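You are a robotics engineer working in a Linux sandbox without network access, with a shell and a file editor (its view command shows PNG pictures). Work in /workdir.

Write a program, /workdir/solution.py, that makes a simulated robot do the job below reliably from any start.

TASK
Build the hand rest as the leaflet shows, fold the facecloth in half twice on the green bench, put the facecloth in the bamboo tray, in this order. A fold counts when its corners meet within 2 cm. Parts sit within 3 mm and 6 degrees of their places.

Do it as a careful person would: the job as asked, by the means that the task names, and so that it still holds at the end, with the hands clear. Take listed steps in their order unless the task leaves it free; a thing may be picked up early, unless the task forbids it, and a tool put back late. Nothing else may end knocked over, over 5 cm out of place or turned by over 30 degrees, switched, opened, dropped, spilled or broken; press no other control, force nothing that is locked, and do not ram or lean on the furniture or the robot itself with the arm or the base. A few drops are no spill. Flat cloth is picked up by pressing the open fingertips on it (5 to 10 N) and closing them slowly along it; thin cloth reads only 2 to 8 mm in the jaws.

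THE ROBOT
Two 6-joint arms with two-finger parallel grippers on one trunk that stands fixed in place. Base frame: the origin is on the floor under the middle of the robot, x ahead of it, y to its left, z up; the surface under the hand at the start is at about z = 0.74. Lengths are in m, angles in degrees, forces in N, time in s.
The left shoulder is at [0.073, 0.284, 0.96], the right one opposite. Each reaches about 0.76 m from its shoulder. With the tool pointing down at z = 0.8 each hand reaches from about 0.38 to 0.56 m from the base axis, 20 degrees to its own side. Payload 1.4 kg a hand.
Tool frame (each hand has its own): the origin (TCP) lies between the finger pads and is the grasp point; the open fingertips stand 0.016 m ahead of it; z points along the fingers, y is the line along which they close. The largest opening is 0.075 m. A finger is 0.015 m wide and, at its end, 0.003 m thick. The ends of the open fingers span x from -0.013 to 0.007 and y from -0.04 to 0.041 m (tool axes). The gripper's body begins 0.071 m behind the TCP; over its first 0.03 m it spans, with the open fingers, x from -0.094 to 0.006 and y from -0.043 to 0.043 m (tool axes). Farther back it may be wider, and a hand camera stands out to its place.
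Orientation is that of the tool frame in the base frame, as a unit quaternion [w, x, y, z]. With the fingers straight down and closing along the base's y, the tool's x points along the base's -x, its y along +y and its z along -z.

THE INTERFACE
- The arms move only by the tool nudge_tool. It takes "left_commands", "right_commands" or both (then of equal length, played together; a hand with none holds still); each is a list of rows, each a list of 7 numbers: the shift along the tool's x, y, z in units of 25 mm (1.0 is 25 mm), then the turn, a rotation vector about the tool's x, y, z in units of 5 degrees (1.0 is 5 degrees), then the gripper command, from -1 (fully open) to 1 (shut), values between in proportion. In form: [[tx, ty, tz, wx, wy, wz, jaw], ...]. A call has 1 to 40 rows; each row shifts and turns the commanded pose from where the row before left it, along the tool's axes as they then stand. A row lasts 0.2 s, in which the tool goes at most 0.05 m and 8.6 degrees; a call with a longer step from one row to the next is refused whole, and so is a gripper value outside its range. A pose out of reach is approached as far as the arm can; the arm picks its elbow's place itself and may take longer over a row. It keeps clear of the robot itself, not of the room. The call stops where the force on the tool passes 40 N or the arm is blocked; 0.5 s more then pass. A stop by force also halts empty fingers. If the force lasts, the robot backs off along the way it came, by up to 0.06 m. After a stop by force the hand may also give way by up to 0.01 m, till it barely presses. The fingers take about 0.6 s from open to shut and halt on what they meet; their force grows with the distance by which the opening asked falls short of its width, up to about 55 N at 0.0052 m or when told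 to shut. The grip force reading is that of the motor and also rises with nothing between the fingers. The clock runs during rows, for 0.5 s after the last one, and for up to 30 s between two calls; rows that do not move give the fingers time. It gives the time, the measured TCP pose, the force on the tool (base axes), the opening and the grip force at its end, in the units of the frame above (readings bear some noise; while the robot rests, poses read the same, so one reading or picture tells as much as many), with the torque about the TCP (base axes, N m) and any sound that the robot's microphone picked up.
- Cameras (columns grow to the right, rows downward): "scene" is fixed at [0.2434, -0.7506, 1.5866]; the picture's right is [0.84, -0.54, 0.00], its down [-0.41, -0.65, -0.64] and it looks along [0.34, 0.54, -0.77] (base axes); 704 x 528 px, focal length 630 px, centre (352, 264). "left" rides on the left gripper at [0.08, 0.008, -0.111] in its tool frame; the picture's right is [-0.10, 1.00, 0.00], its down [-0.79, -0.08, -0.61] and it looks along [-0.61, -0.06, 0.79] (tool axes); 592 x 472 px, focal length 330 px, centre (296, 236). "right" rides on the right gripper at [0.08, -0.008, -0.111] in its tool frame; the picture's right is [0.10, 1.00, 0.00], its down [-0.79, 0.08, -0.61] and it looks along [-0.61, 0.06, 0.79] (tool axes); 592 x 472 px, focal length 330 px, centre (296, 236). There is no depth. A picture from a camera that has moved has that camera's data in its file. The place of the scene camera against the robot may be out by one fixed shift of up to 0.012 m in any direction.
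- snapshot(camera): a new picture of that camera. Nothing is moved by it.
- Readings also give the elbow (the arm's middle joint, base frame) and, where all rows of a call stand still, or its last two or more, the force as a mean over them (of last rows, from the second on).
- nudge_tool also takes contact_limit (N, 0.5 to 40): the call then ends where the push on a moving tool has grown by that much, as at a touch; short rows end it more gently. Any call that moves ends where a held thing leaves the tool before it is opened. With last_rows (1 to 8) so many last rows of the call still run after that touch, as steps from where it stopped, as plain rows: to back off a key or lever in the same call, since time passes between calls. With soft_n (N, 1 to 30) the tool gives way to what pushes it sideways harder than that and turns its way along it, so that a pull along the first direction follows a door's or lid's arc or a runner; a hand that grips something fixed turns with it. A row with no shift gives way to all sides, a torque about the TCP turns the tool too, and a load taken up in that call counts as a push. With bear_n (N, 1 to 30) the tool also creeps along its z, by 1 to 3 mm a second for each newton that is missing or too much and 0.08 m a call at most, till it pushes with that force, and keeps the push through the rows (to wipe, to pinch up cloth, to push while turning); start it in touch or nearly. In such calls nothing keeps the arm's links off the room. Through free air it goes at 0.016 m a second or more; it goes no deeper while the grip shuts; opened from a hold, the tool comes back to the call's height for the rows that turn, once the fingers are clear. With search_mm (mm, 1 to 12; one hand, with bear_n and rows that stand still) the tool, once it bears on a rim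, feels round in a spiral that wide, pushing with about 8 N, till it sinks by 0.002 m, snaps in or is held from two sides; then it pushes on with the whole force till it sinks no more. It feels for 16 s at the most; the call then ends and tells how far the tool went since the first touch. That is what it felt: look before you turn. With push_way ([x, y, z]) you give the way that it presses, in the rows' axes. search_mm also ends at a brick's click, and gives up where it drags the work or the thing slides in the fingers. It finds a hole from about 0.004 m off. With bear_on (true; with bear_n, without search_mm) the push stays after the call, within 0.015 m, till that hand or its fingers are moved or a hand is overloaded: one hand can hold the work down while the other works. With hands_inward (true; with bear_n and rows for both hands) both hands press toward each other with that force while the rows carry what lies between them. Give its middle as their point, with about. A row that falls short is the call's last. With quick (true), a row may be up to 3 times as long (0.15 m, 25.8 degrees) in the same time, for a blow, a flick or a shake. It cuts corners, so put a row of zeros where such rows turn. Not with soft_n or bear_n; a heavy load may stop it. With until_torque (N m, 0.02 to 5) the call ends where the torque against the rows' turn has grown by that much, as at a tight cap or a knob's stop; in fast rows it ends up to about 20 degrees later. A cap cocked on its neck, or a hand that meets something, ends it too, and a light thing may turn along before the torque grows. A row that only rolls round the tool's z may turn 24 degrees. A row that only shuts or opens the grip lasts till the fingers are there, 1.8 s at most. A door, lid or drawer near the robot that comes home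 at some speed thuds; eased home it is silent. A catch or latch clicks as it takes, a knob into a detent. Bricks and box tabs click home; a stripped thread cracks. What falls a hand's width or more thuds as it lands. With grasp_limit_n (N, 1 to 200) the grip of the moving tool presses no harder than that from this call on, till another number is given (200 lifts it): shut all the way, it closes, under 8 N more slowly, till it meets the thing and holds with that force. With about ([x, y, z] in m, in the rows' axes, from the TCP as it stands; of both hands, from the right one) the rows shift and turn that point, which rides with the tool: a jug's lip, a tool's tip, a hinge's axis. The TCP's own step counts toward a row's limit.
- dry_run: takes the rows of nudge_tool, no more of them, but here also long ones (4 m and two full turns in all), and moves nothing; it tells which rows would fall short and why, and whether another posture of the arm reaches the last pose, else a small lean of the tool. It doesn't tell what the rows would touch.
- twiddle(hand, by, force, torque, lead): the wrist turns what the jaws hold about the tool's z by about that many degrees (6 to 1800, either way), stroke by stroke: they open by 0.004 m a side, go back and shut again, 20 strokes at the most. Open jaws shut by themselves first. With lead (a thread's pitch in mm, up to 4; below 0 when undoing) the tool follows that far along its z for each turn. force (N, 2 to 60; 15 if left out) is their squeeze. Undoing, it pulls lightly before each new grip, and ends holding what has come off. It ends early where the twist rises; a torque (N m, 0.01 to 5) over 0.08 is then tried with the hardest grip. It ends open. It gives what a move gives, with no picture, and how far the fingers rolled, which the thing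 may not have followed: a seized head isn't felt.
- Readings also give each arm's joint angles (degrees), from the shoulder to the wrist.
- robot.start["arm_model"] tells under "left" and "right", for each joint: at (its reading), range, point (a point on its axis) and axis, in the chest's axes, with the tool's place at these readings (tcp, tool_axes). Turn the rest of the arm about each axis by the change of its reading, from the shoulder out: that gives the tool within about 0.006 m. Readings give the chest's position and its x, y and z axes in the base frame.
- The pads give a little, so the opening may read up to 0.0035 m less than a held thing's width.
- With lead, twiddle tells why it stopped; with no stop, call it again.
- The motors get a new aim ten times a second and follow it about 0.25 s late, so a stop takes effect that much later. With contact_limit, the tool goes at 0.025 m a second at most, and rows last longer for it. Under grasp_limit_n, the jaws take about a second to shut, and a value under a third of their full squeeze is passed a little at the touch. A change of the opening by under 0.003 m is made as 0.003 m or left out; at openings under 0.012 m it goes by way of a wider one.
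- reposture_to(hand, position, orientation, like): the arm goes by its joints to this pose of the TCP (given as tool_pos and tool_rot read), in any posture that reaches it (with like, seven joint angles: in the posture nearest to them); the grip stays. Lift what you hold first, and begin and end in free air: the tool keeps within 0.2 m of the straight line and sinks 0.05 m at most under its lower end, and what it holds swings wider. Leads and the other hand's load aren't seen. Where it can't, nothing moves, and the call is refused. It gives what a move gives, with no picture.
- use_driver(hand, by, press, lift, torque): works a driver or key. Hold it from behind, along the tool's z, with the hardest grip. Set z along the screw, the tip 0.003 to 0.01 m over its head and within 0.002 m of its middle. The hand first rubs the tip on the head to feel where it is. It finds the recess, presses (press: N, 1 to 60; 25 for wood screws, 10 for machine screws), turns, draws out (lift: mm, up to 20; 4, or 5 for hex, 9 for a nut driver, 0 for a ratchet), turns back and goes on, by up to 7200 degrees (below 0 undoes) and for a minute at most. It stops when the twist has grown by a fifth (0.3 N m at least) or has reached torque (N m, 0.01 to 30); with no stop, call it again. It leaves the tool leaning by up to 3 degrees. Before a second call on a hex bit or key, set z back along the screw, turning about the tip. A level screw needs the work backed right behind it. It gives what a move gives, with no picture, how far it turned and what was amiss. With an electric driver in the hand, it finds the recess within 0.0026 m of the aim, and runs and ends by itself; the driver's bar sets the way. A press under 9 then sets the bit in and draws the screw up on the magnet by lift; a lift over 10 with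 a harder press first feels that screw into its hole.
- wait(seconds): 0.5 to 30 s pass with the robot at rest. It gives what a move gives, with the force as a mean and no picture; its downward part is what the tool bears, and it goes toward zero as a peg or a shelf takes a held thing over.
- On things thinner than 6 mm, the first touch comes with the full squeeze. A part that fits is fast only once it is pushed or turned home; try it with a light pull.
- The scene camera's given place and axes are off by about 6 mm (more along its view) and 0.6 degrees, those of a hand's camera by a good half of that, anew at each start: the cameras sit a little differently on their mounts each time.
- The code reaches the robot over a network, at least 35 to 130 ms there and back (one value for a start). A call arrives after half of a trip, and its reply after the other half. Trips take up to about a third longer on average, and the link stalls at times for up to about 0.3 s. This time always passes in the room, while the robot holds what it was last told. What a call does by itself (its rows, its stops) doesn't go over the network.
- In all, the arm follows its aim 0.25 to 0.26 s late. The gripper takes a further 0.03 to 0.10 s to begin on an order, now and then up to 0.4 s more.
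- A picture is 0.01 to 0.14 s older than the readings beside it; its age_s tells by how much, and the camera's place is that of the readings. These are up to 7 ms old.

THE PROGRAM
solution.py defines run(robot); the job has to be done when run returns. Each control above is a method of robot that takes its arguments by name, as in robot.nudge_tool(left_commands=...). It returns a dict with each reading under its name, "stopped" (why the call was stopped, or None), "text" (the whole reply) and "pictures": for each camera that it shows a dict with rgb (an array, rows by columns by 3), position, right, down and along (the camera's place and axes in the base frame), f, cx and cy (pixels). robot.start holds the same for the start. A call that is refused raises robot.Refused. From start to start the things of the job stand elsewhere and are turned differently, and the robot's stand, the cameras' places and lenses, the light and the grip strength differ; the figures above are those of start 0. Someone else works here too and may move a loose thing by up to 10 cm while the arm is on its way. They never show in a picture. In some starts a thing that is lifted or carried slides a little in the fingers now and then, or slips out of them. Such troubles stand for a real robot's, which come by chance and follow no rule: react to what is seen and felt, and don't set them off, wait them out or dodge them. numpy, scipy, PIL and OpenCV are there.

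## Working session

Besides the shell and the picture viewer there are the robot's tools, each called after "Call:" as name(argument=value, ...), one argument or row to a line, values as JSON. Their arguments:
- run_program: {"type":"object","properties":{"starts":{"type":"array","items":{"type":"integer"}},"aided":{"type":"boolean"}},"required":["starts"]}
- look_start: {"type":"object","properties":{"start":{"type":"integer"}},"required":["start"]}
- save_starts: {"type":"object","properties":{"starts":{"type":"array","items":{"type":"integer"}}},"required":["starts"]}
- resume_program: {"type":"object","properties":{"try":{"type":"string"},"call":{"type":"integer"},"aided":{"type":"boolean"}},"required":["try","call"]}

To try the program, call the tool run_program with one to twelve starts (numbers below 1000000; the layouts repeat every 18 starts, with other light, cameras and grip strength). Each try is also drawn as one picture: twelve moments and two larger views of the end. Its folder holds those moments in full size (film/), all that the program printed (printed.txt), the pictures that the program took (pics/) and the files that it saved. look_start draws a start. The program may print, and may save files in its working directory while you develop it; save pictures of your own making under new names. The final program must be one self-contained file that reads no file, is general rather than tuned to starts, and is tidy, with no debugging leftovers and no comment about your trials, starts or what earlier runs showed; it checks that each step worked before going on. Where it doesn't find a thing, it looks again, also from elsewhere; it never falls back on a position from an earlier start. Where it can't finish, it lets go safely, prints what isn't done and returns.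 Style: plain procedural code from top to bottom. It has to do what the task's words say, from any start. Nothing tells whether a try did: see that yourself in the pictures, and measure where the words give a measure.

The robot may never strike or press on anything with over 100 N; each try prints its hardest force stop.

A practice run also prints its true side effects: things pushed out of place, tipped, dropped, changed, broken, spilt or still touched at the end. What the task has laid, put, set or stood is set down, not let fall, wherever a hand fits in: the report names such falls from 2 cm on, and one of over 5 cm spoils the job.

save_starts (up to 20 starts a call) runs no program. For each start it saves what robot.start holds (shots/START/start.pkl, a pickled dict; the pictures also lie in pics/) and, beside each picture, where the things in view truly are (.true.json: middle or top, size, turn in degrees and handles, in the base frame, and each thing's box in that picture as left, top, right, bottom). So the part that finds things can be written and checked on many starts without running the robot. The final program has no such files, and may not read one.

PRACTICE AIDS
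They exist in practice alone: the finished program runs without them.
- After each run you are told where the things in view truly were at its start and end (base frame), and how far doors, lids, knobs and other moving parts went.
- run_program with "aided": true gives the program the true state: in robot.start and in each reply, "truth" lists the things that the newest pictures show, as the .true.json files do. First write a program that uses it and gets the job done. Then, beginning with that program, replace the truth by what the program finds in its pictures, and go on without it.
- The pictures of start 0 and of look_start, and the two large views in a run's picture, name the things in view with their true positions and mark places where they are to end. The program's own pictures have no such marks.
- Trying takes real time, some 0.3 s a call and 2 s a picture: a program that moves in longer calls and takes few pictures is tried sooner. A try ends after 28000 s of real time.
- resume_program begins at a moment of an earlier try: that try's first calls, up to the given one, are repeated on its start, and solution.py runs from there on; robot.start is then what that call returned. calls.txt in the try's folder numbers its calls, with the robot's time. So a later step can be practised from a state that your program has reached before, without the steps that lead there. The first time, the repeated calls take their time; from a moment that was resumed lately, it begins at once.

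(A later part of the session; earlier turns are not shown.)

```bash
cd /workdir; cat src/i_then_fold.py
```

```text
# ---------------------------------------------------------------- folding

# The first fold has its frame (x ahead, y left) at the near right corner of the strip that it makes. Its path: how far to the left
# and how high the held edge goes. ENDS: where the fingertips end, from the corners that they meet. The upper layer is laid
# a centimetre ahead of the lower one, which the longer way round the second crease then uses up.
LAY = ((0.005, 0.28), (0.055, 0.255), (0.098, 0.225), (0.155, 0.165), (0.2, 0.105), (0.155, 0.09), (0.105, 0.075))
ROLLS = dict(left=-20, right=30)
ENDS = dict(left=np.array([0.0, 0.018, 0.015]), right=np.array([0.027, 0.008, 0.015]))
# The second fold: the hands' height while they roll the crease on, the crease's radius, and how far from the far edge it is to stop.
ROLLING, CREASE, HALF = 0.066, 0.014, 0.155


def box_of(cloth):
    """The corners of the least rectangle round the cloth, in order."""
    box = cv2.boxPoints(cv2.minAreaRect(cloth["outline"][:, :2].astype(np.float32))).astype(float)
    box = np.column_stack([box, np.full(4, CLOTH_Z)])
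    return in_order(box if np.cross(box[1] - box[0], box[2] - box[1])[2] > 0 else box[::-1], 5)


def stops_of(F, out, z, width=SIDE - 2 * INSET):
    """Each hand's place and attitude in the first fold, with the held edge this far to the left and this high."""
    return {hand: (apply(F, [(SIDE + side * width) / 2, out, z]), heading_of(F[:3, 0]), 0, ROLLS[hand]) for hand, (side, _) in SIDES.items()}


def plan_drag(F):
    """Cost and length of the best pull toward the robot for a strip that lies at F, so that its far end is within easy reach."""
    yaw, best = heading_of(F[:3, 0]), (np.inf, 0.0)
    for drag in np.arange(0, 0.151, 0.015):
        far = F @ frame(np.eye(3), [SIDE - drag, 0, 0])
        cost = 3200 * drag ** 2 + bother("right", apply(far, [-0.015, INSET, 0.02]), yaw + 90, 30)
        if cost < best[0]:
            cost += bother("right", apply(far, [0.02, INSET, 0.04]), yaw + 90, 30) + bother("right", far[:3, 3], yaw + 45, 0, 17)
            best = min(best, (cost + bother("left", apply(far, [-0.015, SIDE / 2 - INSET, 0.02]), yaw - 90, 35), drag))
    return best


def strip_cost(F):
    """How awkward it is to make the first fold at F, and then the second."""
    yaw = heading_of(F[:3, 0])
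    cost = crowding(apply(F, [(a, b, 0) for a in np.linspace(0, SIDE, 5) for b in (0, 0.2)])) + 0.05 * (yaw - 5) ** 2
    for out, z in ((-0.015, 0.305), (0.195, 0.105), (0.0, 0.01)):
        stops = stops_of(F, out, z)
        cost += sum(bother(hand, *stop) for hand, stop in stops.items())
        cost += 4000 * max(0, 0.015 - apart({hand: leaning(hand, *stop) for hand, stop in stops.items()}))
    cost += 2 * bother("left", apply(F, [-0.005, 0.13, -0.005]), yaw - 90, 35, 12) + 2 * bother("right", apply(F, [0, 0.01, -0.005]), yaw + 90, 30, -12)
    return cost + plan_drag(F)[0]


def strip_place():
    """The best frame for the first fold, found in steps of a centimetre and five degrees."""
    known = {}

    def place(x, y, yaw):
        return frame(turn(UP, 5 * yaw), [0.01 * x, 0.01 * y, CLOTH_Z])

    def cost(step):
        if step not in known:
            known[step] = strip_cost(place(*step)) + 25 * max(0, 30 - step[0])
        return known[step]
    best = min([(x, y, 1) for x in (30, 33) for y in (-2, 4, 10, 16)], key=cost)
    for _ in range(20):
        best = min([best] + [tuple(best + sign * np.array(d)) for sign in (1, -1) for d in ((1, 0, 0), (0, 1, 0), (0, 0, 1), (1, 1, 0), (0, 1, -1))], key=cost)
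    log('strip', np.array(best), round(cost(best)), np.round(plan_drag(place(*best)), 3))  #dev
    return place(*best)


def hang(F, offs):
    """Lift the held edge till the cloth hangs free and swing it to where the first fold begins; gives the hands' distance, or None."""
    starts = {hand: tips(here(hand)) - offs[hand] for hand in HANDS}
    line, width = heading_of(starts["left"] - starts["right"]), np.linalg.norm((starts["left"] - starts["right"])[:2])
    ends, paths = stops_of(F, -0.018, 0.305, width), {hand: [] for hand in HANDS}
    for s, t in ((0.02, 0), (0.1, 0), (0.25, 0), (0.6, 0), (0.9, 0), (1, 0.2), (1, 0.4), (1, 0.6), (1, 0.8), (1, 1)):
        p = starts["right"] + (ends["right"][0] - starts["right"]) * [t, t, s]
        across = way(line + t * wrap(heading_of(F[:3, 0]) - line))
        for hand, (_, heading, pitch, roll) in ends.items():
            paths[hand].append((p + offs[hand] + width * across * (hand == "left"), facing(hand) + t * wrap(heading - facing(hand)), pitch, t * roll))
    return width if carry(paths, 0.12) else None


def come_down(ends):
    """Bring the fingertips of both hands exactly to these places."""
    for _ in range(2):
        glide({hand: [shifted(S["aim"][hand], end - tips(here(hand)))] for hand, end in ends.items()}, 0.04)
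    log('  miss', [(mm(ends[hand] - tips(here(hand))).tolist(), opening(hand)) for hand in ends])  #dev
    cshow('over'); snap('right', 'landing')  #dev


def land_first(F, offs):
    """Bring the held corners down on the lower ones; False if these are not seen.
    Only the right hand sees its mark to the end; a mark that is not seen is taken to be as far off as the other."""
    ahead, left, stops = F[:3, 0], F[:3, 1], stops_of(F, 0, 0)
    marks = {hand: apply(F, [SIDE * (hand == "left"), 0.01, 0]) + offs[hand] for hand in HANDS}
    sighted = set()
    for back, z, hands, reach in ((0.03, 0.04, HANDS, 0.07), (0.009, 0.016, ["right"], 0.05), (0, 0, ["right"], 0.025)):
        seen = {hand: outermost(look(hand), marks[hand], unit(left - SIDES[hand][0] * ahead), reach, 0.004) for hand in hands}
        log('  marks', [(None if p is None else mm(p - marks[hand])[:2].tolist(), opening(hand)) for hand, p in seen.items()])  #dev
        seen = {hand: p for hand, p in seen.items() if p is not None}
        sighted |= set(seen)
        moved = next((p - marks[hand] for hand, p in seen.items()), 0)
        marks = {hand: seen.get(hand, mark + moved * (hand not in sighted)) for hand, mark in marks.items()}
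        ends = {hand: mark + F[:3, :3] @ ENDS[hand] for hand, mark in marks.items()}
        if back and not carry({hand: [(end + back * left + z * UP, *stops[hand][1:])] for hand, end in ends.items()}, 0.07):
            return False
    if "right" in sighted:
        come_down(ends)
    return "right" in sighted


def first_fold(cloth):
    """Hang the spread cloth by its near corners, swing it a quarter round, lay half of it out to the left and bring the rest back
    over it, so that a strip lies lengthwise ahead; gives where it then lies."""
    corners, F = in_order(four_corners(cloth)), strip_place()
    options = dict(toward=axes_of(corners)[1])
    offs = seize_pair(corners, (45, 45, 35), plan_pair(corners)[1], left=options, right=options)
    if not offs:
        return cloth["middle"]
    cshow('pinched')  #dev
    for _ in range(3):
        width = hang(F, offs)
        cshow('hang')  #dev
        rows = [stops_of(F, out, z, width or 0) for out, z in LAY]
        if not (width and carry({hand: [(stops[hand][0] + offs[hand], *stops[hand][1:]) for stops in rows] for hand in HANDS}, 0.09)):
            break
        cshow('laid')  #dev
        if land_first(F, offs):
            let_go(HANDS, -F[:3, 1])
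            return apply(F, [SIDE / 2, SIDE / 4, 0])
        if not all(map(holds_cloth, HANDS)):
            break
    set_down(HANDS)
    return apply(F, [SIDE / 2, SIDE / 4, 0])


def under(hand, heading):
    """A frame on the cloth beneath a hand's fingertips."""
    return frame(turn(UP, heading), tips(here(hand)) * [1, 1, 0] + CLOTH_Z * UP)


def see_crease(F):
    """How far the strip's far edge lies ahead of F and of the crease behind it, and its right edge; each None if it is not seen."""
    view = look("right")
    snap('left', 'crease')  #dev
    cloth, eye = cloth_in(chart(view)), apply(inverse(F), view["T"][:3, 3])
    far, rear = (cloth and border(cloth, F, *side) for side in ((0, -0.01, 0.06), (180, -0.08, 0.01)))
    if not (far and rear):
        return far and far[0], None, None
    slant = np.arctan2(eye[0] + rear[0], eye[2])
    length = far[0] + rear[0] - CREASE * (np.tan(slant) + 1 / np.cos(slant) - np.pi / 2)
    side = border(cloth, F, -90, 0.03 - rear[0], far[0] - 0.015)
    log('  crease z %d far %d/%d rear %d/%d D %d' % (1000 * (tips(here('right'))[2] - CLOTH_Z), 1000 * far[0], far[1], 1000 * rear[0], rear[1], 1000 * length), side and 'side %d/%d' % (1000 * side[0], side[1]), opening('left'), opening('right'))  #dev
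    return far[0], length, side


def land_second(heading, across, inset, attitudes):
    """Roll the crease on till it halves the strip, then lay the held end on the far one; False if the crease is not seen or the hold is lost.
    across: the way from the right hand to the left one; inset: how far from the right edge the right hand holds."""
    def step(F, ahead, left, z):
        ends = dict(right=apply(F, [ahead, left, z]), left=apply(F, across + [ahead, left, z]))
        lags = {hand: tips(S["aim"][hand]) - tips(pose(hand)) for hand in HANDS}
        return carry({hand: [(end + lags[hand], *attitudes[hand])] for hand, end in ends.items()}, 0.06) and ends

    def aside(side, at):
        return inset - side[0] + at * np.tan(np.radians(side[1])) if side else 0.0
    for gain in (1.5, 2, 2, 2, 2):
        F = under("right", heading)
        far, length, side = see_crease(F)
        if length is None:
            if not step(F, 0.01, 0, ROLLING - 0.01):
                return False
            continue
        lacking = max(length - HALF, 0)
        if lacking < 0.003:
            break
        if not step(F, gain * lacking, aside(side, gain * lacking), ROLLING):
            return False
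    if length is None:
        return False
    left = aside(side, far)
    if not step(F, 2 * lacking + 0.018, left, 0.036):
        return False
    cshow('low')  #dev
    end, F = apply(F, [far, left, 0]), under("right", heading)
    far, _, side = see_crease(F)
    end = apply(inverse(F), end)
    ends = step(F, end[0] - 0.014, aside(side, end[0]) if side else end[1], 0.02)
    if ends:
        come_down(ends)
    return bool(ends)


def second_fold(cloth):
    """Pinch both layers at the strip's two near corners, draw it nearer and take them over onto the far ones; gives where it then lies."""
    corners = box_of(cloth)
    ahead, left = axes_of(corners)
    drag = plan_drag(frame(turn(UP, heading_of(ahead)), corners[0]))[1]
    beside = leaning("left", corners[3] + 0.01 * ahead - 0.03 * left, heading_of(-left), 35)
    offs = seize_pair(corners, (45, 45, 45), beside, right=dict(toward=left, leeway=0, grip=GRIPS[2]),
                      left=dict(toward=-left, leeway=0, grip=dict(GRIPS[2], least=0.001)))
    if not offs:
        return cloth["middle"]
    cshow('pinched')  #dev
    starts = {hand: under(hand, 0)[:3, 3] for hand in HANDS}
    held = cloth_in(chart(look("right")))
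    edge = held and border(held, under("right", heading_of(ahead)), -90, 0.035, 0.12)
    inset = np.clip(edge[0] - 0.05 * np.tan(np.radians(edge[1])), 0.005, 0.04) if edge else INSET
    attitudes = {hand: (heading_of(-side * left), np.degrees(np.arcsin(-side * here(hand)[:3, 2] @ left))) for hand, (side, _) in SIDES.items()}
    far = corners[1] + offs["right"] * [1, 1, 0] - max(drag - 0.03, 0) * ahead
    length = (far - starts["right"]) @ ahead
    lift = [(0, 0.04 + 0.3 * drag), (0, 0.055 + drag)] if drag else [(0.01, 0.025), (0.05, 0.06)]
    arc = lift + [(max(length - 0.19, 0), 0.075 + 0.35 * drag), (length - 0.15, 0.1), (length - 0.125, 0.095), (length - 0.105, ROLLING + 0.004)]
    across = np.array([(offs["left"] - offs["right"]) @ ahead, (starts["left"] - starts["right"]) @ left + 0.005, 0])
    log('  drag', drag, round(length, 3), mm(across), [round(a[1]) for a in attitudes.values()], 'inset', mm([inset]), edge)  #dev
    laid = carry({hand: [(starts[hand] + s * ahead + z * UP, *attitudes[hand]) for s, z in arc] for hand in HANDS}, 0.08)
    cshow('laid')  #dev
    if laid and land_second(heading_of(ahead), across, inset, attitudes):
        let_go(HANDS, ahead)
    else:
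        set_down(HANDS)
    return far - SIDE / 4 * (ahead - left)
```

```bash
cd /workdir; cat src/i_handle.py
```

```text
# ---------------------------------------------------------------- handling the cloth

SIDE = 0.298
STIFFNESS = np.array([80.0, 80.0, 80.0, 10.0, 10.0, 10.0])
QUARTERS = np.array([[-1, -1, 0], [1, -1, 0], [1, 1, 0], [-1, 1, 0]]) / 2
INSET = 0.022
# For one, two and four layers: the fingers' opening, the inner one's depth beyond the usual, the tool's tilt,
# the share of the opening by which the hand goes inward while it closes, and the least opening that shows a hold.
GRIPS = {1: dict(width=0.04, deeper=0.0, tilt=3, draw=0.3, least=0.001),
         2: dict(width=0.046, deeper=0.006, tilt=12, draw=0.45, least=0.0029),
         4: dict(width=0.06, deeper=0.016, tilt=17, draw=0.45, least=0.0055)}
SIDES = dict(left=(1, 3), right=(-1, 0))


def tips(T):
    return apply(T, [0, 0, TIP])


def leaning(hand, p, heading, pitch=0.0, roll=0.0):
    """The fingertips at p, the tool leaning outward as little as the arm needs."""
    outward = heading_of(p - S["arm"][hand]["base"])
    upright = down_pose(p, outward + np.clip(wrap(heading - outward), -105, 105), pitch, roll)[:3, :3]
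    best = (-np.inf, None)
    for lean in [*range(0, 61, 2), *range(-2, -21, -2)]:
        R = turn(way(outward - 90), lean) @ upright
        T = frame(R, p - TIP * R[:, 2])
        best = min(best, (slack(hand, T), T), key=lambda option: -option[0])
        if best[0] >= 6:
            break
    return best[1]


def bother(hand, p, *attitude):
    """Cost of having the fingertips at p: a tool that has to lean (at the bench it may not), little reach or little room left."""
    T = leaning(hand, p, *attitude) if p[2] > BENCH_Z else down_pose(p, *attitude) @ frame(np.eye(3), -TIP * UP)
    lean = np.degrees(np.linalg.norm(offset(T, down_pose(p, *attitude))[3:]))
    lacks = 0.035 - gap_to(apply(T, OPEN_GRIPPER), *rest_box()), 0.014 - room_for(shifted(T, 0.017 * UP), 0.046)
    return lean ** 2 / 30 + 10 * max(0, 6 + 2 * (p[2] <= BENCH_Z) - slack(hand, T)) + 3000 * np.maximum(lacks, 0).sum()


def strain(hand, points):
    """How awkward it is for a hand to have its fingertips at these places."""
    r, z = np.linalg.norm((np.asarray(points) - S["arm"][hand]["base"])[..., :2], axis=-1), np.asarray(points)[..., 2] - BENCH_Z
    lean = np.maximum(r - 0.47 + 2 * z * z, 0) * 215 * (1 - z)
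    return lean ** 2 / 30 + 3000 * np.maximum(0.26 - r, 0) + 3000 * np.maximum(0.23 - np.asarray(points)[..., 0], 0)


def beyond(points, T, size):
    """How far these places lie outside the footprint of a box."""
    return (np.abs(apply(inverse(T), points)[..., :2]) - np.array(size[:2]) / 2).max(-1)


def crowding(points):
    """Cost of cloth at these places (the last but one axis) for lying off the free bench or near other things."""
    at = cells(points)
    inside = sample(cv2.distanceTransform(S["free"], cv2.DIST_L2, 3) * MAP_STEP, at, nearest=True)
    lacks = [0.025 - inside, 0.035 - sample(S["distance"], at), 0.035 - beyond(points, tray(), TRAY_SIZE),
             0.08 - beyond(points, seat_pose(BRIDGE), SIZE["bridge"])]
    return 5000 * np.maximum(lacks, 0).max(-1).sum(0) + 60 * (inside == 0).sum(-1)


def squares():
    """Corners of many places for the spread cloth (near right, far right, far left, near left) and the cost of each."""
    xs, ys, yaws = (a.ravel() for a in np.meshgrid(np.arange(0.3, 0.56, 0.01), np.arange(-0.2, 0.5, 0.01), np.arange(-45, 6, 5)))
    turns = Rotation.from_rotvec(np.outer(np.radians(yaws), UP)).as_matrix()
    corners = np.einsum("nij,kj->nki", turns, SIDE * QUARTERS) + np.column_stack([xs, ys, 0 * xs + CLOTH_Z])[:, None]
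    cost = crowding(np.concatenate([corners + s * (np.roll(corners, 1, 1) - corners) for s in (0, 0.25, 0.5, 0.75)], 1))
    cost += 2000 * np.maximum(0.26 - corners[:, :, 0], 0).sum(1) + 2 * strain("right", corners[:, 0]) + 2 * np.maximum(yaws, 0)
    return corners, cost + strain("right", corners[:, :2]).sum(1) + strain("left", corners[:, 2:]).sum(1)


def four_corners(cloth):
    """The outline's outermost points along the two crossed lines on which it is longest, counterclockwise."""
    reach = cloth["outline"] @ np.array([way(heading) for heading in range(0, 360, 2)]).T
    first = reach.max(0).reshape(4, -1).sum(0).argmax()
    return cloth["outline"][reach.argmax(0)[first::45]]


def room_for(T, width):
    """How far the gripper at T keeps from the bench and all that stands on it."""
    at = apply(T, gripper_points(width))
    return min(clearance(at, obstacles()), (sample(S["distance"], cells(at)) + 0.2 * (at[:, 2] - BENCH_Z)).min() - 0.025)


def plan_pinch(hand, corner, inward, swing, leeway=10, grip=GRIPS[1], beside=None, toward=None):
    """Cost and pose of the best way to set one fingertip on the cloth's corner and the other, lower one outside it on the bench.
    swing: degrees between the way inward and that of the closing; beside: the other hand's pose; toward: a side for the tool to face."""
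    spot = corner + (0.026 + 0.005 * abs(swing) / 45) * inward + grip["deeper"] * way(heading_of(inward) + swing)
    tilt, plans = np.radians(grip["tilt"]), []
    for off in (d for d in range(-leeway, leeway + 1, 10) if abs(swing + d) < 56):
        closing = heading_of(inward) + swing + off
        p = np.array([*spot[:2], BENCH_Z]) + grip["width"] / 2 * (np.sin(tilt) * UP - np.cos(tilt) * way(closing))
        for heading in (closing + 90, closing - 90):
            for pitch in range(-25, 41, 5) if toward is None or way(heading) @ toward > 0 else ():
                R = turn(way(closing - 90), grip["tilt"]) @ down_pose(p, heading, pitch)[:3, :3]
                T = frame(R, p - TIP * R[:, 2])
                reach = min(slack(hand, T), slack(hand, shifted(T, 0.06 * UP)) + 3)
                plans.append((off * off / 60 + abs(pitch) + 15 * max(0, 8 - reach) + 0.03 * abs(joints(hand, T)[0][5]), T))
    best = (np.inf, None)
    for cost, T in sorted(plans, key=lambda plan: plan[0]):
        if cost < best[0]:
            room = room_for(shifted(T, 0.017 * UP), grip["width"] + 0.01)
            if beside is not None:
                room = min(room, *[apart({hand: shifted(T, lift * UP), other(hand): beside}) + 0.002 for lift in (0, 0.03, 0.07)])
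            best = min(best, (cost + 1e4 * max(0, 0.012 - room), T), key=lambda plan: plan[0])
    return best


def apart(poses):
    """The gap between the two arms."""
    clouds = []
    for hand, T in poses.items():
        links, axes = joint_axes(hand, T)
        parts = ((apply(T, gripper_points(0.045)), 0.01), (walk(links[2:5], 0.03)[0], 0.05), (walk(links[1:3], 0.03)[0], 0.07),
                 (links[4] - np.outer([0.025, 0.05], axes[4]), 0.06))
        clouds.append(np.vstack([np.column_stack([points, np.full(len(points), radius)]) for points, radius in parts]))
    a, b = clouds
    return (np.linalg.norm(a[:, None, :3] - b[:, :3], axis=2) - a[:, None, 3] - b[:, 3]).min()


def hover(hand, T):
    """Go above a pinch and look."""
    above = leaning(hand, tips(T) + 0.07 * UP, heading_of(-T[:3, 0]))
    travel(hand, shifted(T, 0.07 * UP) if slack(hand, shifted(T, 0.07 * UP)) > 0 else above, width=MAX_OPENING, speed=0.25)
    return look(hand)


def outermost(view, p, inward, reach=0.05, margin=0.0):
    """The cloth's outermost point near p in this picture; None if the cloth does not end there, or within margin of what is hidden."""
    cloth = cloth_in(chart(view))
    if not cloth:
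        return None
    off = cloth["outline"] - p
    best = cloth["outline"][(off @ inward + 0.25 * np.linalg.norm(off, axis=1) + 9 * (np.linalg.norm(off, axis=1) > reach)).argmin()]
    cut_off = (np.linalg.norm(cloth["hidden"] - best, axis=1) < margin).any()
    return best if np.linalg.norm(best - p) < reach - 0.005 and not cut_off else None


def pressing(hand, force):
    """The command under which the soft arm presses this much harder with its fingertips, without sliding."""
    points, axes = joint_axes(hand, pose(hand))
    torques = (np.cross(tips(pose(hand)) - points, -force * UP) * axes).sum(1)
    return bent(hand, S["aim"][hand], torques / STIFFNESS)


def push(hand):
    return S["now"][hand + "_contact_force"][2]


def touch(hand, T):
    """Come down on T till the fingertips bear lightly; gives the command under which they would just not, or None if they do not get there."""
    for height in (0.025, 0.012, 0.010):
        if height > 0.01 or np.linalg.norm((tips(here(hand)) - tips(T))[:2]) > 0.002:
            correct(hand, shifted(T, height * UP))
    if np.linalg.norm(tips(here(hand)) - tips(T)) > 0.03:
        return None
    free, sag = push(hand), inverse(pose(hand)) @ S["aim"][hand]
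    for step in ((tips(here(hand)) - tips(T))[2] + 0.002, 0.005, 0.005, 0.006, 0.006, 0.006):
        before = pose(hand)[2, 3]
        move(hand, shifted(S["aim"][hand], -step * UP), speed=0.04)
        if push(hand) > max(free, 0) + 1.5 and before - pose(hand)[2, 3] < step - 0.0025:
            break
    return pose(hand) @ sag


def pinch(hand, T, inward, grip, force):
    """Press the open fingertips on the cloth, close them slowly and lift a little; True if the cloth is held.
    Meanwhile the hand goes inward and sinks, so that the outer finger slides along the bench."""
    closing, width = T[:3, 1] * np.sign(T[:3, 1] @ inward), grip["width"]
    slide = width * (grip["draw"] * closing * [1, 1, 0] - 0.3 * closing[2] * UP)
    S["jaw"][hand] = width
    unloaded = touch(hand, T)
    if unloaded is None:
        return False
    log('  touched', hand, mm(tips(here(hand)) - tips(T)), round(push(hand), 1))  #dev
    light, touched, lacking = S["aim"][hand], pose(hand), force - push(hand)
    if lacking > 0:
        move(hand, pressing(hand, max(lacking, 1.5)), speed=0.04)
    elif lacking < -2:
        light = blend(unloaded, light, force / push(hand))
        move(hand, light, speed=0.04)
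    stages = np.linspace(0, 1, 8)[1:]
    play({hand: [shifted(S["aim"][hand], s * slide) for s in stages]}, {hand: width * (1 - stages)})
    set_jaws(hand, 0.0)
    log('  shut', hand, mm(tips(here(hand)) - tips(T)), S['now'][hand + '_contact_force'], opening(hand))  #dev
    if opening(hand) < 0.003 and grip["tilt"] < 7:
        feel_bench(hand, BENCH_Z + 0.001)
    eased = shifted(light, pose(hand)[:3, 3] - touched[:3, 3])
    move(hand, eased, shifted(eased, 0.01 * UP), speed=0.05)
    return opening(hand) > grip["least"]


def holds_cloth(hand):
    return opening(hand) > 0.001


def glide(legs, speed, widths=None):
    """Move the hands through their commanded poses, pushed aside or up wherever a gripper would come near the hand rest."""
    paths, (B, size) = route(legs, speed), rest_box()
    for hand, path in paths.items():
        clouds = [apply(true_pose(hand, T), gripper_points(0.05)) for T in path]
        tip = apply(inverse(B), tips(path[np.argmin([gap_to(cloud, B, size) for cloud in clouds])]))
        aside = B[:3, :3] @ unit((tip - np.clip(tip, -np.array(size) / 2, np.array(size) / 2)) * [1, 1, 0])
        needs, away = min((([next((d for d in np.arange(0, 0.15, 0.003) if gap_to(cloud + d * v, B, size) > 0.014), 0.15) for cloud in clouds], v)
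                           for v in (aside, UP)), key=lambda option: max(option[0]))
        if max(needs): log('  STEERED', hand, mm([max(needs), needs[-1]]), away.round(1))  #dev
        rows = np.arange(len(path))
        shifts = np.minimum((needs - 0.008 * np.abs(rows - rows[:, None])).max(1), 0.008 * (rows + 1))
        paths[hand] = [shifted(T, d * away) for T, d in zip(path, shifts)]
    return play(paths, widths and {hand: np.linspace(*widths[hand], len(path)) for hand, path in paths.items()})


def let_go(hands, onward=(0, 0, 0), sweep_by=0.015, width=0.04):
    """Open the fingers and lift them off the cloth; onward: the way in which the held edge is to fall."""
    if not hands:
        return
    aims = {hand: true_pose(hand, S["aim"][hand]) for hand in hands}
    aside = {hand: T[:3, 1] * np.sign(T[:3, 1] @ onward) for hand, T in aims.items()}

    def moved(hand, more=0.0):
        shift = width / 2 * aside[hand] * [1, 1, np.sign(aside[hand][2])] + more
        return reading_for(hand, within_reach(hand, shifted(aims[hand], shift)))
    glide({hand: [moved(hand)] for hand in hands}, 0.04, {hand: np.maximum([0.012, width], S["jaw"][hand]) for hand in hands})
    cshow('opened')  #dev
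    glide({hand: [moved(hand, sweep_by * np.array(onward) + z * UP) for z in (0.02, 0.065)] for hand in hands}, 0.07)
    for hand in hands:
        rise(hand, aims[hand][2, 3] + 0.04 - here(hand)[2, 3])


def make_room(poses):
    """The commands for these poses, with two tools tilted away from each other about their fingertips as far as the arms need."""
    commands = {hand: reading_for(hand, T) for hand, T in poses.items()}
    for tilt in range(3, 25, 3):
        if len(poses) < 2 or apart(commands) > 0.006:
            break
        for hand, T in poses.items():
            R = turn(np.cross(UP, tips(poses["left"]) - tips(poses["right"])), SIDES[hand][0] * tilt)
            tilted = frame(R, tips(T) - R @ tips(T)) @ T
            if slack(hand, tilted) > 2:
                commands[hand] = reading_for(hand, tilted)
    if tilt > 3: log('  room', tilt - 3, round(1000 * apart(commands)))  #dev
    return commands


def carry(paths, speed=0.1):
    """Take the fingertips of each hand through its places, each with the tool's attitude; True if all went well."""
    stages = [make_room({hand: leaning(hand, *stop) for hand, stop in zip(paths, stops)}) for stops in zip(*paths.values())]
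    reply = glide({hand: [stage[hand] for stage in stages] for hand in paths}, speed)
    arrived = all(np.linalg.norm(tips(here(hand)) - path[-1][0]) < 0.04 for hand, path in paths.items())
    return arrived and not reply["stopped"] and all(map(holds_cloth, paths))


def set_down(hands):
    """Lower what is held to the bench where the hands are, and let it go."""
    for _ in range(2):
        places = {hand: tips(here(hand)) for hand in hands}
        if any(holds_cloth(hand) and p[2] > CLOTH_Z + 0.03 for hand, p in places.items()):
            carry({hand: [([max(p[0], 0.26), p[1], CLOTH_Z + 0.02], facing(hand))] for hand, p in places.items()})
    let_go(hands)


def facing(hand):
    """The heading of a hand's tool, were it stood upright."""
    R = here(hand)[:3, :3]
    return heading_of(-Rotation.align_vectors([-UP], [R[:, 2]])[0].as_matrix() @ R[:, 0])


def target_for(corners, inertia=1500):
    """The square to spread the cloth on, as a place for each of its corners; inertia weighs the way there."""
    places, cost = squares()
    ways = np.array([((places - np.roll(corners, -k, 0)) ** 2).sum((1, 2)) for k in range(4)])
    total = cost + inertia * ways.min(0)
    for _ in range(12):
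        best = total.argmin()
        if plan_pair(places[best])[0] < 50:
            break
        total += 15 * (np.linalg.norm(places - places[best], axis=2).max(1) < 0.035)
    log('target', places[best].mean(0)[:2], 'cost', round(cost[best]), 'of', round(cost.min()))  #dev
    return np.roll(places[best], ways[:, best].argmin(), 0)


def seize(hand, corner, inward, swings, leeway=10, grip=GRIPS[1], beside=None, toward=None):
    """Find a corner of the cloth from above and pinch it, trying each swing in turn.
    Gives by how much this hand saw it off the given place, or None if it holds nothing."""
    off = np.zeros(3)
    for swing, (force, steeper) in zip(swings, ((7, 0), (9, 3), (9, -2))):
        tried = dict(grip, tilt=grip["tilt"] + steeper)

        def plan():
            return plan_pinch(hand, corner + off, inward, swing, leeway, tried, None if beside is None else shifted(beside, off), toward)
        cost, T = plan()
        seen = outermost(hover(hand, T), corner + off, inward) if cost < 200 else None
        log('  seize', hand, round(cost), None if seen is None else mm(seen - corner)[:2])  #dev
        if seen is None:
            break
        T, off = shifted(T, seen - corner - off), seen - corner
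        if room_for(shifted(T, 0.017 * UP), grip["width"]) < 0.008 or slack(hand, T) < 3:
            cost, T = plan()
            log('  replanned', round(cost))  #dev
        if cost < 130:
            if pinch(hand, T, way(heading_of(inward) + swing), tried, force):
                return off
            let_go([hand], -inward, 0.0)
    return None


def stroke(hand, start, end):
    """Fingertip places and headings along a straight stroke over the bench."""
    points = [(start + s * (end - start)) * [1, 1, 0] + (BENCH_Z + 0.003) * UP for s in np.linspace(0, 1, 5)]
    return [(p, heading_of(p - S["arm"][hand]["base"])) for p in points]


def pull(hand, start, end):
    """Set the shut fingertips on the cloth and slide it along the bench."""
    park(other(hand))
    poses = [leaning(hand, *stop) for stop in stroke(hand, start, end)]
    travel(hand, leaning(hand, start + 0.07 * UP, heading_of(-poses[0][:3, 0])), width=0.0, speed=0.25)
    if touch(hand, poses[0]) is not None:
        press = (S["aim"][hand] - reading_for(hand, poses[0]))[2, 3] - 0.002
        glide({hand: [shifted(reading_for(hand, T), press * UP) for T in poses]}, 0.07)
        log('  pulled', hand, mm(press * UP)[2], mm(tips(here(hand)) - end), S['now'][hand + '_contact_force'])  #dev
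    rise(hand, 0.05)


def axes_of(corners):
    """The directions ahead and to the left along the sides of a four-cornered piece."""
    ahead, left = corners[1] + corners[2] - corners[0] - corners[3], corners[2] + corners[3] - corners[0] - corners[1]
    ahead = unit(unit(ahead) + np.cross(unit(left), UP))
    return ahead, np.cross(UP, ahead)


def in_order(corners, ahead=-20):
    """The corners as near right, far right, far left and near left."""
    return max((np.roll(corners, k, 0) for k in range(4)), key=lambda c: axes_of(c)[0] @ way(ahead))


def plan_pair(corners):
    """Cost of pinching the two near corners from the front, and the right hand's pose for it."""
    ahead, left = axes_of(corners)
    guess = leaning("right", corners[0] + INSET * left, heading_of(left), 20)
    first, T = plan_pinch("left", corners[3], unit(ahead - left), 45, beside=guess, toward=left)
    second, T = plan_pinch("right", corners[0], unit(ahead + left), -45, beside=T)
    log('pair', round(first), round(second), 'yaw', round(heading_of(ahead)))  #dev
    return first + second, T


def seize_pair(corners, swings, beside, **options):
    """Pinch both near corners; gives by how much each hand saw its own off its place, or None with both hands empty.
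    beside: where the second hand is going to be; options: how each hand is to pinch, in the order of the hands."""
    ahead, left = axes_of(corners)
    offs = {}
    park(list(options)[1])
    for hand in options:
        side, near = SIDES[hand]
        off = seize(hand, corners[near], unit(ahead - side * left), side * np.array(swings), beside=beside, **options[hand])
        if off is None:
            return let_go(list(offs), -ahead, 0.0)
        offs[hand], beside = off, shifted(here(hand), -off)
    return offs


def hang_and_lay(corners, square):
    """Lift the cloth by its near corners till it hangs free, and lay it out on the square."""
    offs = seize_pair(corners, (45, 0, -45), plan_pair(corners)[1], left={}, right={})
    if not offs:
        return
    ahead, left = axes_of(square)
    width = min(np.linalg.norm(corners[0] - corners[3]) + 0.01, SIDE) - 2 * INSET - 0.004
    rise, lay = {}, {}
    for hand, (side, _) in SIDES.items():
        start, heading = tips(here(hand)), facing(hand)
        middle = square.mean(0) + side * width / 2 * left + offs[hand] / 2
        turned = wrap(heading_of(left * np.sign(here(hand)[:3, 1] @ (ahead - side * left))) + 180 - heading)
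        pitch = -10 * side * np.sign(way(heading + turned) @ left)
        top = middle - 0.185 * ahead + 0.305 * UP
        rise[hand] = [(start + (top - start) * [s ** 2, s ** 2, s], heading + s * turned, pitch) for s in np.linspace(0, 1, 7)[1:]]
        lay[hand] = [(middle + s * ahead + z * UP, heading + turned, pitch)
                     for s, z in ((-0.165, 0.28), (-0.115, 0.255), (-0.07, 0.225), (-0.01, 0.165), (0.045, 0.105), (0.1, 0.045), (0.135, 0.008))]
        log('  turn', hand, round(heading), round(turned))  #dev
    if carry(rise, 0.12) or any(map(holds_cloth, HANDS)) and tips(here("left"))[2] > CLOTH_Z + 0.15:
        if carry(lay, 0.1):
            return let_go(HANDS, ahead)
    set_down(HANDS)


def is_flat(cloth, corners):
    sides = np.linalg.norm(corners - np.roll(corners, 1, 0), axis=1)
    diagonals = np.linalg.norm(corners[:2] - corners[2:], axis=1) / np.sqrt(2)
    size = np.sqrt(cloth["area"])
    log('shape', (sides * 1000).round(), (diagonals * 1000).round(), 'area', round(size * 1000))  #dev
    return size > SIDE - 0.014 and sides.min() > size - 0.018 and diagonals.min() > size - 0.014


def spread_out(cloth):
    """One step toward a flat cloth; gives the place where it then lies, or None if it is ready to be folded."""
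    corners = in_order(four_corners(cloth))
    flat, handy = is_flat(cloth, corners), plan_pair(corners)[0] < 80
    if handy and flat and strain("right", corners[1]) + strain("left", corners[2]) < 50:
        return None
    S["pulls"] += 1
    if handy and np.linalg.norm(corners[0] - corners[3]) > min(0.21, 0.27 - 0.02 * S["pulls"]):
        S["pulls"] = 0
        square = in_order(target_for(corners, 0))
        hang_and_lay(corners, square)
        return square.mean(0)
    goals, plans = target_for(corners), []
    for corner, goal, weight in zip(corners, goals, (1, 0.3, 0.3, 1)):
        inward = unit(cloth["middle"] - corner)
        need = weight * ((corner - goal) @ inward + 0.5 * np.linalg.norm(goal - corner))
        start = spot_on(cloth, corner)
        for hand in HANDS:
            cost = sum(bother(hand, *stop) for stop in stroke(hand, start, start + goal - corner)[::2])
            plans.append((cost / 8000 - need + 0.01 * (hand != nearest_hand(cloth["middle"])), hand, start, start + goal - corner))
    log('pull', [round(1000 * p[0]) for p in plans], *[np.round(x[:2], 2) for x in min(plans, key=lambda plan: plan[0])[2:]])  #dev
    pull(*min(plans, key=lambda plan: plan[0])[1:])
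    return (cloth["middle"] + goals.mean(0)) / 2


def spot_on(cloth, corner):
    """The place nearest to a corner that lies well on the cloth."""
    spots = places(np.argwhere(cv2.erode(cloth["mask"], disc(0.018)))[:, ::-1])
    return spots[np.linalg.norm(spots - corner, axis=1).argmin()] if len(spots) else cloth["middle"]
```

```bash
cd /workdir; cat src/h_cloth.py src/j_stow.py src/f_reach.py
```

```text
# ---------------------------------------------------------------- seeing the cloth and the free bench

CLOTH_Z = BENCH_Z + 0.004
MAP_LOW, MAP_HIGH, MAP_STEP = np.array([-0.05, -0.55]), np.array([0.95, 0.95]), 0.0025
UNSEEN, OTHER, GREEN, PINK = range(4)


def colours(view):
    """Each pixel's class: the bench's green, the cloth's pink or something else."""
    red, yellow, _ = np.moveaxis(tints(view["smooth"]), -1, 0)
    green = (red < -0.05) & (yellow - red > 0.21)
    pink = (red > 0.14) & (red - 1.6 * yellow > 0.14)
    classes = np.select([pink, green], [PINK, GREEN], OTHER).astype(np.uint8)
    paint_boxes(classes, view, part_boxes(), OTHER)
    return classes * view["free"]


def chart(view, z=CLOTH_Z):
    """The picture's classes laid out on the bench."""
    _, pixels, seen = top_view(view, z, MAP_LOW, MAP_HIGH, MAP_STEP)
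    return sample(colours(view), pixels, nearest=True) * seen


def cells(points):
    """The chart's column and row for places on the bench."""
    return ((np.asarray(points)[..., :2] - MAP_LOW) / MAP_STEP)[..., ::-1]


def places(columns_rows, z=CLOTH_Z):
    xy = MAP_LOW + MAP_STEP * np.asarray(columns_rows, float)[..., ::-1]
    return np.concatenate([xy, np.full_like(xy[..., :1], z)], -1)


def disc(radius):
    return cv2.getStructuringElement(cv2.MORPH_ELLIPSE, (2 * int(round(radius / MAP_STEP)) + 1,) * 2)


def cloth_in(classes):
    """The cloth in a chart: its cells, outline, area and middle, and the places where it runs out of sight."""
    pink = cv2.morphologyEx((classes == PINK).astype(np.uint8), cv2.MORPH_CLOSE, disc(0.0025))
    contours = cv2.findContours(pink, cv2.RETR_EXTERNAL, cv2.CHAIN_APPROX_NONE)[0]
    contour = max(contours, key=cv2.contourArea, default=None)
    if contour is None or cv2.contourArea(contour) * MAP_STEP ** 2 < 0.003:
        return None
    mask = cv2.drawContours(np.zeros_like(pink), [contour], 0, 1, -1)
    outline = places(contour[:, 0])
    hidden = sample(cv2.dilate((classes == UNSEEN).astype(np.uint8), disc(0.005)), contour[:, 0], nearest=True) > 0
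    return dict(mask=mask, outline=outline, area=mask.sum() * MAP_STEP ** 2, hidden=outline[hidden], plain=~hidden,
                middle=places(np.argwhere(mask).mean(0)[::-1]))


def lookout(hand, target, avoid=None):
    """A high pose from which the camera sees the bench round target as steeply and as freely as may be."""
    base, options = S["arm"][hand]["base"], []
    for swing in range(-90, 91, 30):
        for pitch in range(-30, 31, 10):
            for roll in range(-30, 31, 10):
                R = down_pose([0, 0, 0], heading_of(target - base) + swing, pitch, roll)
                ray = apply(R @ S["mount"][hand], unit([0, -0.27, 1])) - (R @ S["mount"][hand])[:3, 3]
                for distance in (0.55, 0.48):
                    T = shifted(R, target - distance * ray - (R @ S["mount"][hand])[:3, 3])
                    cost = np.degrees(np.arccos(-ray[2])) + 150 * (0.55 - distance) + 0.05 * abs(swing)
                    cost += 20 * max(0, 6 - slack(hand, T)) + 500 * max(0, 0.2 - T[0, 3])
                    if avoid is not None:
                        cost += max(0, 60 - np.degrees(np.linalg.norm(offset(avoid, T)[3:])))
                    options.append((cost, T))
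    return min(options, key=lambda option: option[0])[1]


def meet_tray(hand):
    """Calibrate the second hand on the tray, as far as it gets a good view of it."""
    for T in (vantage(hand, tray()[:3, 3], 0.40), lookout(hand, tray()[:3, 3]), vantage(hand, tray()[:3, 3], 0.46, 25)):
        travel(hand, T, width=MAX_OPENING, speed=0.25)
        view = look(hand)
        fit = see_tray(view, part_boxes(), need=0.8, tries=80)
        log('meet', hand, round(fit['share'], 2), fit['count'])  #dev
        note_bench(chart(view))
        if fit["good"]:
            return note_bamboo(view)


def nearest_hand(p):
    return min(HANDS, key=lambda hand: np.linalg.norm(p - S["arm"][hand]["base"]))


def survey(target=None):
    """Look from above, and elsewhere if need be, till the whole cloth is seen; gives the cloth."""
    spots = [np.array([x, y, CLOTH_Z]) for x, y in ((0.45, 0.2), (0.3, 0.55), (0.45, -0.15), (0.6, 0.45), (0.3, -0.5))]
    classes, T, cloth, hand = None, None, None, None
    for _ in range(7):
        if target is None:
            guess = cloth_in(chart(view_of(S["robot"].snapshot(camera="scene")["pictures"]["scene"]))) if len(spots) == 5 else None
            spots = [guess["middle"]] * bool(guess) + spots if guess else spots
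            target, classes = spots.pop(0), None
        if classes is None and (hand is None or hand != nearest_hand(target)):
            hand = nearest_hand(target)
            park(other(hand))
        T = lookout(hand, target, T)
        travel(hand, T, width=MAX_OPENING, speed=0.25)
        view = look(hand)
        see_tray(view, part_boxes(), need=0.8)
        new = chart(view)
        note_bench(new)
        cloth = cloth_in(new)
        classes = new if classes is None or (cloth and not len(cloth["hidden"])) else np.where(classes == UNSEEN, new, classes)
        cloth = cloth_in(classes)
        log('  survey', hand, cloth and (round(float(cloth['area']), 4), len(cloth['hidden']), cloth['middle'][:2]))  #dev
        if cloth and len(cloth["hidden"]) < 4:
            break
        target = cloth and (cloth["middle"] + cloth["hidden"].mean(0)) / 2
    if not cloth:
        raise Unfinished("the facecloth was not found")
    S["cloth"] = cloth
    return cloth


def note_bench(classes):
    """Add a chart to what is known of the bench, and find what stands on it besides the tray."""
    S["bench"] = np.maximum(S["bench"], np.minimum(classes, GREEN))
    free = cv2.morphologyEx((S["bench"] == GREEN).astype(np.uint8), cv2.MORPH_CLOSE, disc(0.008))
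    S["free"] = cv2.morphologyEx(free, cv2.MORPH_OPEN, disc(0.012))
    rest = np.zeros_like(free)
    if S["free"].any():
        cv2.fillConvexPoly(rest, cv2.convexHull(cv2.findNonZero(S["free"])), 1)
    S["free"] = cv2.morphologyEx(S["free"] | rest & (S["bench"] == UNSEEN), cv2.MORPH_CLOSE, disc(0.008))
    corners = apply(tray(), ring(np.add(TRAY_SIZE[:2], 0.09), 0.02, 0)[0])
    cv2.fillConvexPoly(rest, np.round(cells(corners)).astype(np.int32), 0)
    rest[:int(cells([0.3, 0])[1])] = 0
    rest = cv2.morphologyEx(rest * (S["bench"] == OTHER) * (1 - free), cv2.MORPH_OPEN, disc(0.015))
    S["distance"] = cv2.distanceTransform(1 - rest, cv2.DIST_L2, 3) * MAP_STEP


def border(cloth, F, heading, first, last):
    """The straight border of the cloth toward a heading in the frame F, between two places along it:
    how far out it passes F's origin and by how many degrees it is turned; None if too little of it is seen."""
    outline = apply(inverse(F @ frame(turn(UP, heading), 0)), cloth["outline"])
    slices = [np.flatnonzero(np.abs(outline[:, 1] - y) < 0.002) for y in np.arange(first, last, 0.005)]
    edge = np.array([outline[k] for k in (ks[outline[ks, 0].argmax()] for ks in slices if len(ks)) if cloth["plain"][k]])
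    if len(edge) < 6:
        return None
    slope, out = theilslopes(edge[:, 0], edge[:, 1], method="joint")[:2]
    return out, -np.degrees(np.arctan(slope))


# ---------------------------------------------------------------- the folded cloth into the tray

STOW_PATH = ((-0.125, 0.24), (-0.125, 0.2), (-0.1, 0.165), (-0.06, 0.13), (-0.015, 0.09), (0.035, 0.048), (0.07, 0.018))


def well():
    return tray() @ frame(np.eye(3), [*WELL_MIDDLE, WELL_FLOOR])


def plan_stow(hand, behind):
    """The diagonal of the well along which the hanging cloth is best laid, and the stops on the way.
    behind: degrees from the tool's heading to where the cloth lay."""
    plans = []
    for diagonal in range(45, 360, 90):
        onward = way(heading_of(well()[:3, 0]) + diagonal)
        heading = heading_of(-onward) - behind
        for tip in (0, 12, 24):
            stops = [(well()[:3, 3] + s * onward + z * UP, heading, 0, -np.sign(behind) * tip) for s, z in STOW_PATH]
            poses = [leaning(hand, *stop) for stop in stops[1::2] + stops[-1:]]
            flaps = np.array([p + s * np.cross(UP, onward) - 0.07 * UP for p, *_ in stops[:4] for s in (-0.09, -0.05, 0.05, 0.09)])
            cost = 0.3 * tip + 1500 * max(0, 0.015 - gap_to(flaps, *rest_box()))
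            cost += 15 * max(0, 5 - min(slack(hand, T) for T in poses)) + np.degrees(np.arccos(min(1, -poses[-1][2, 2]))) / 2
            cost += 3 * max(0, *[abs(wrap(heading - heading_of(stop[0] - S["arm"][hand]["base"]))) - 105 for stop in stops])
            poses.append(shifted(poses[-1], 0.02 * onward))
            cost += 3000 * max(0, 0.018 - min(gap_to(apply(T, gripper_points(0.05)), *rest_box()) for T in poses))
            plans.append((cost, onward, stops))
    log('  stow', [round(p[0]) for p in plans])  #dev
    return min(plans, key=lambda plan: plan[0])[1:]


def stow(hand, cloth):
    """Pinch all four layers where the cloth's corners meet, lift it, take it over and lay it out in the well;
    gives where it then lies."""
    corners = box_of(cloth)
    ahead, left = axes_of(corners)
    inward = unit(left - ahead)
    if seize(hand, corners[1], inward, (0, 0), 30, GRIPS[4]) is None:
        return cloth["middle"]
    cshow('pinched'); snap('right', 'held')  #dev
    onward, stops = plan_stow(hand, wrap(heading_of(inward) - facing(hand)))
    start, end, base = tips(here(hand)), stops[0][0], S["arm"][hand]["base"]
    top = start + 0.06 * inward
    top = top - max(0, np.linalg.norm((top - base)[:2]) - 0.48) * unit((top - base) * [1, 1, 0]) + 0.225 * UP
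    over_rest = beyond(np.linspace(top, end, 20), *rest_box()).min() < 0.07
    twists = wrap(facing(hand) - heading_of(top - base)), wrap(stops[0][1] - heading_of(end - base))
    path = [(start + (top - start) * s, facing(hand)) for s in (0.25, 0.5, 0.75, 1.0)]
    for s in np.linspace(0, 1, 7):
        p = top + s * (end - top)
        p[2] = BENCH_Z + 0.32 if over_rest else p[2]
        path.append((p, heading_of(p - base) + twists[0] + s * (twists[1] - twists[0]), 0, s * stops[0][3]))
    carry({hand: path}, 0.1)
    log('  lifted', opening(hand), over_rest); cshow('hang')  #dev
    carry({hand: stops}, 0.07)
    log('  laid', opening(hand), mm(tips(here(hand)) - stops[-1][0])); cshow('laid'); snap('right', 'held')  #dev
    let_go([hand], onward, 0.0, 0.05)
    return well()[:3, 3]


# ---------------------------------------------------------------- moving among things

def box_points(low, high, step):
    grid = np.stack(np.meshgrid(*[np.linspace(a, b, int((b - a) / step) + 2) for a, b in zip(low, high)]), -1).reshape(-1, 3)
    return grid[(np.isclose(grid, low) | np.isclose(grid, high)).any(1)]


FINGER_POINTS = np.vstack([FINGER_OUT[:1], FINGER_IN[:2], walk(FINGER_OUT, 0.008)[0], walk(FINGER_IN, 0.008)[0]])
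BODY_POINTS = np.vstack([box_points((-0.094, -0.055, -0.10), (0.008, 0.055, -0.071), 0.022),
                         box_points((-0.08, -0.036, -0.21), (-0.008, 0.036, -0.13), 0.04),
                         box_points((0.03, -0.025, -0.135), (0.10, 0.025, -0.095), 0.03)])


def gripper_points(width):
    finger = FINGER_POINTS + [0, width / 2, 0]
    return np.vstack([finger, finger * [1, -1, 1], BODY_POINTS])


OPEN_GRIPPER = gripper_points(MAX_OPENING)


def slack(hand, T, width=MAX_OPENING):
    """Degrees left to the nearest joint stop; a nearly straight arm and the robot's own stand count as stops."""
    arm, (q, stretch), points = S["arm"][hand], joints(hand, T), apply(T, gripper_points(width))
    q = q - np.degrees(S["x"][ARM[hand]][JOINTS]) * [arm["sign"], 1, 1, 1, arm["sign"], arm["sign"]]
    stand = np.maximum(np.maximum(points[:, 0] - 0.167, points[:, 2] - 0.877), np.abs(points[:, 1]) - 0.425).min()
    column = np.linalg.norm(points[:, :2] - arm["base"][:2], axis=1).min() - 0.078
    elbow = 150 + 16 * ramp(T[2, 3], 0.9, 0.84) - q[2]
    return min((q - arm["range"][:, 0]).min(), (arm["range"][:, 1] - q).min(), elbow, 1000 * min(stretch - 0.008, stand, column))


def within_reach(hand, T):
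    """T, with the tool leaning outward as little as the arm needs to get there."""
    axis = way(heading_of(T[:3, 3] - S["arm"][hand]["base"]) - 90)
    options = [frame(turn(axis, lean) @ T[:3, :3], T[:3, 3]) for lean in range(0, 43, 3)]
    return max(options, key=lambda P: min(slack(hand, P), 3.0))


def rest_box():
    """The room that the finished hand rest takes up."""
    return tray() @ frame(np.eye(3), REST_BOX[0]), REST_BOX[1]


def obstacles(but=None):
    if not S["bamboo"]:
        return []
    parts = [rest_box()] if len(S["built"]) == len(SEATS) else part_boxes(but)
    return parts + [(tray() @ frame(np.eye(3), middle), size) for middle, size in TRAY_BOXES]


def gap_to(points, B, size):
    gap = np.abs((points - B[:3, 3]) @ B[:3, :3]) - np.array(size) / 2
    return (np.linalg.norm(np.maximum(gap, 0), axis=1) + np.minimum(gap.max(1), 0)).min()


def clearance(points, boxes):
    """The least distance from these points to the boxes and the bench."""
    return min([points[:, 2].min() - BENCH_Z] + [gap_to(points, *box) for box in boxes])


def go(hand, *goals, **options):
    """Straight legs to true poses."""
    return move(hand, *[reading_for(hand, goal) for goal in goals], **options)


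def travel(hand, goal, load=None, width=None, speed=0.2, but=None):
    """Rise as little as is needed to clear everything, swing over, and come down to goal."""
    boxes, points = obstacles(but), gripper_points(max(S["jaw"][hand], opening(hand), width or 0))
    if S["cloth"]:
        boxes.append((frame(np.eye(3), S["cloth"]["middle"]), (0.36, 0.36, 0.07)))
    points = points if load is None else np.vstack([points, load])
    for _ in range(3):
        start, sag = here(hand), max((S["aim"][hand] - pose(hand))[2, 3], 0)
        for height in np.arange(min(start[2, 3], goal[2, 3]), 1.2, 0.01):
            A, B = (within_reach(hand, shifted(T, UP * (height - T[2, 3]))) if height > T[2, 3] else T for T in (start, goal))
            path = sweep(hand, A, B)
            checks = [blend(P, Q, s) for P, Q in zip([A] + path, path) for s in (0, 0.5, 1)]
            if all(clearance(apply(T, points), boxes) > 0.014 + sag for T in checks):
                break
        A, B = reading_for(hand, A), reading_for(hand, B)
        if height > start[2, 3] and width and start[2, 3] < BENCH_Z + 0.06:
            move(hand, A, speed=speed)
        reply = move(hand, *[A][:int(height > start[2, 3])], *sweep(hand, A, B), speed=speed, width=width)
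        if not (reply["short"] or reply["stopped"]) or np.linalg.norm(pose(hand)[:3, 3] - B[:3, 3]) < 0.02:
            return go(hand, goal, speed=speed) if height > goal[2, 3] else reply
    return reply


def correct(hand, goal):
    """Add what the soft arm still lacks of goal to its command."""
    miss = offset(pose(hand), reading_for(hand, goal))
    return move(hand, S["aim"][hand] @ nudge(miss), speed=0.06)


def settle(hand, goal, within=0.0012, tries=3):
    for _ in range(tries):
        miss = offset(here(hand), goal)
        if np.linalg.norm(miss[:3]) + 0.04 * np.linalg.norm(miss[3:]) < within or correct(hand, goal)["stopped"]:
            break


def ease_off(hand):
    """Take the push off what the hand bears on: a stop on touch sets its command to where it is."""
    for _ in range(3):
        if move(hand, shifted(S["aim"][hand], -0.008 * UP), speed=0.02, contact_limit=0.5)["stopped"]:
            break


def rise(hand, height, speed=0.08):
    """Lift straight up by at least about this much."""
    top = pose(hand)[2, 3] + height
    for _ in range(4):
        if pose(hand)[2, 3] < top - 0.006:
            reply = move(hand, shifted(S["aim"][hand], (top - pose(hand)[2, 3]) * UP), speed=speed)
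            if reply["stopped"] or reply["short"]:
                break


def vantage(hand, target, distance, swing=0.0):
    """A pose from which the hand's camera sees target above the fingers, or as near to one as the arm gets."""
    base, options = S["arm"][hand]["base"], []
    for more in np.arange(0, 0.3, 0.03):
        for pitch in range(-20, 45, 5):
            T = down_pose([0, 0, 0], heading_of(target - base) + swing, pitch)
            T = shifted(T, target - apply(T @ S["mount"][hand], (distance + more) * unit([0, -0.27, 1])))
            room = min(slack(hand, T) - 8, 500 * (np.linalg.norm((T[:3, 3] - base)[:2]) - 0.16), 500 * (T[0, 3] - 0.16))
            options.append((abs(pitch) + 300 * more - 20 * min(room, 0), T))
    return min(options, key=lambda option: option[0])[1]


def parking(hand):
    base = S["arm"][hand]["base"]
    heading = 45 * np.sign(base[1])
    return down_pose(base * [1, 1, 0] + 0.24 * way(heading) + 0.97 * UP, heading)


def park(hand):
    if np.linalg.norm(here(hand)[:3, 3] - parking(hand)[:3, 3]) > 0.04:
        travel(hand, parking(hand), width=MAX_OPENING, speed=0.25)


def other(hand):
    return HANDS[1 - HANDS.index(hand)]
```

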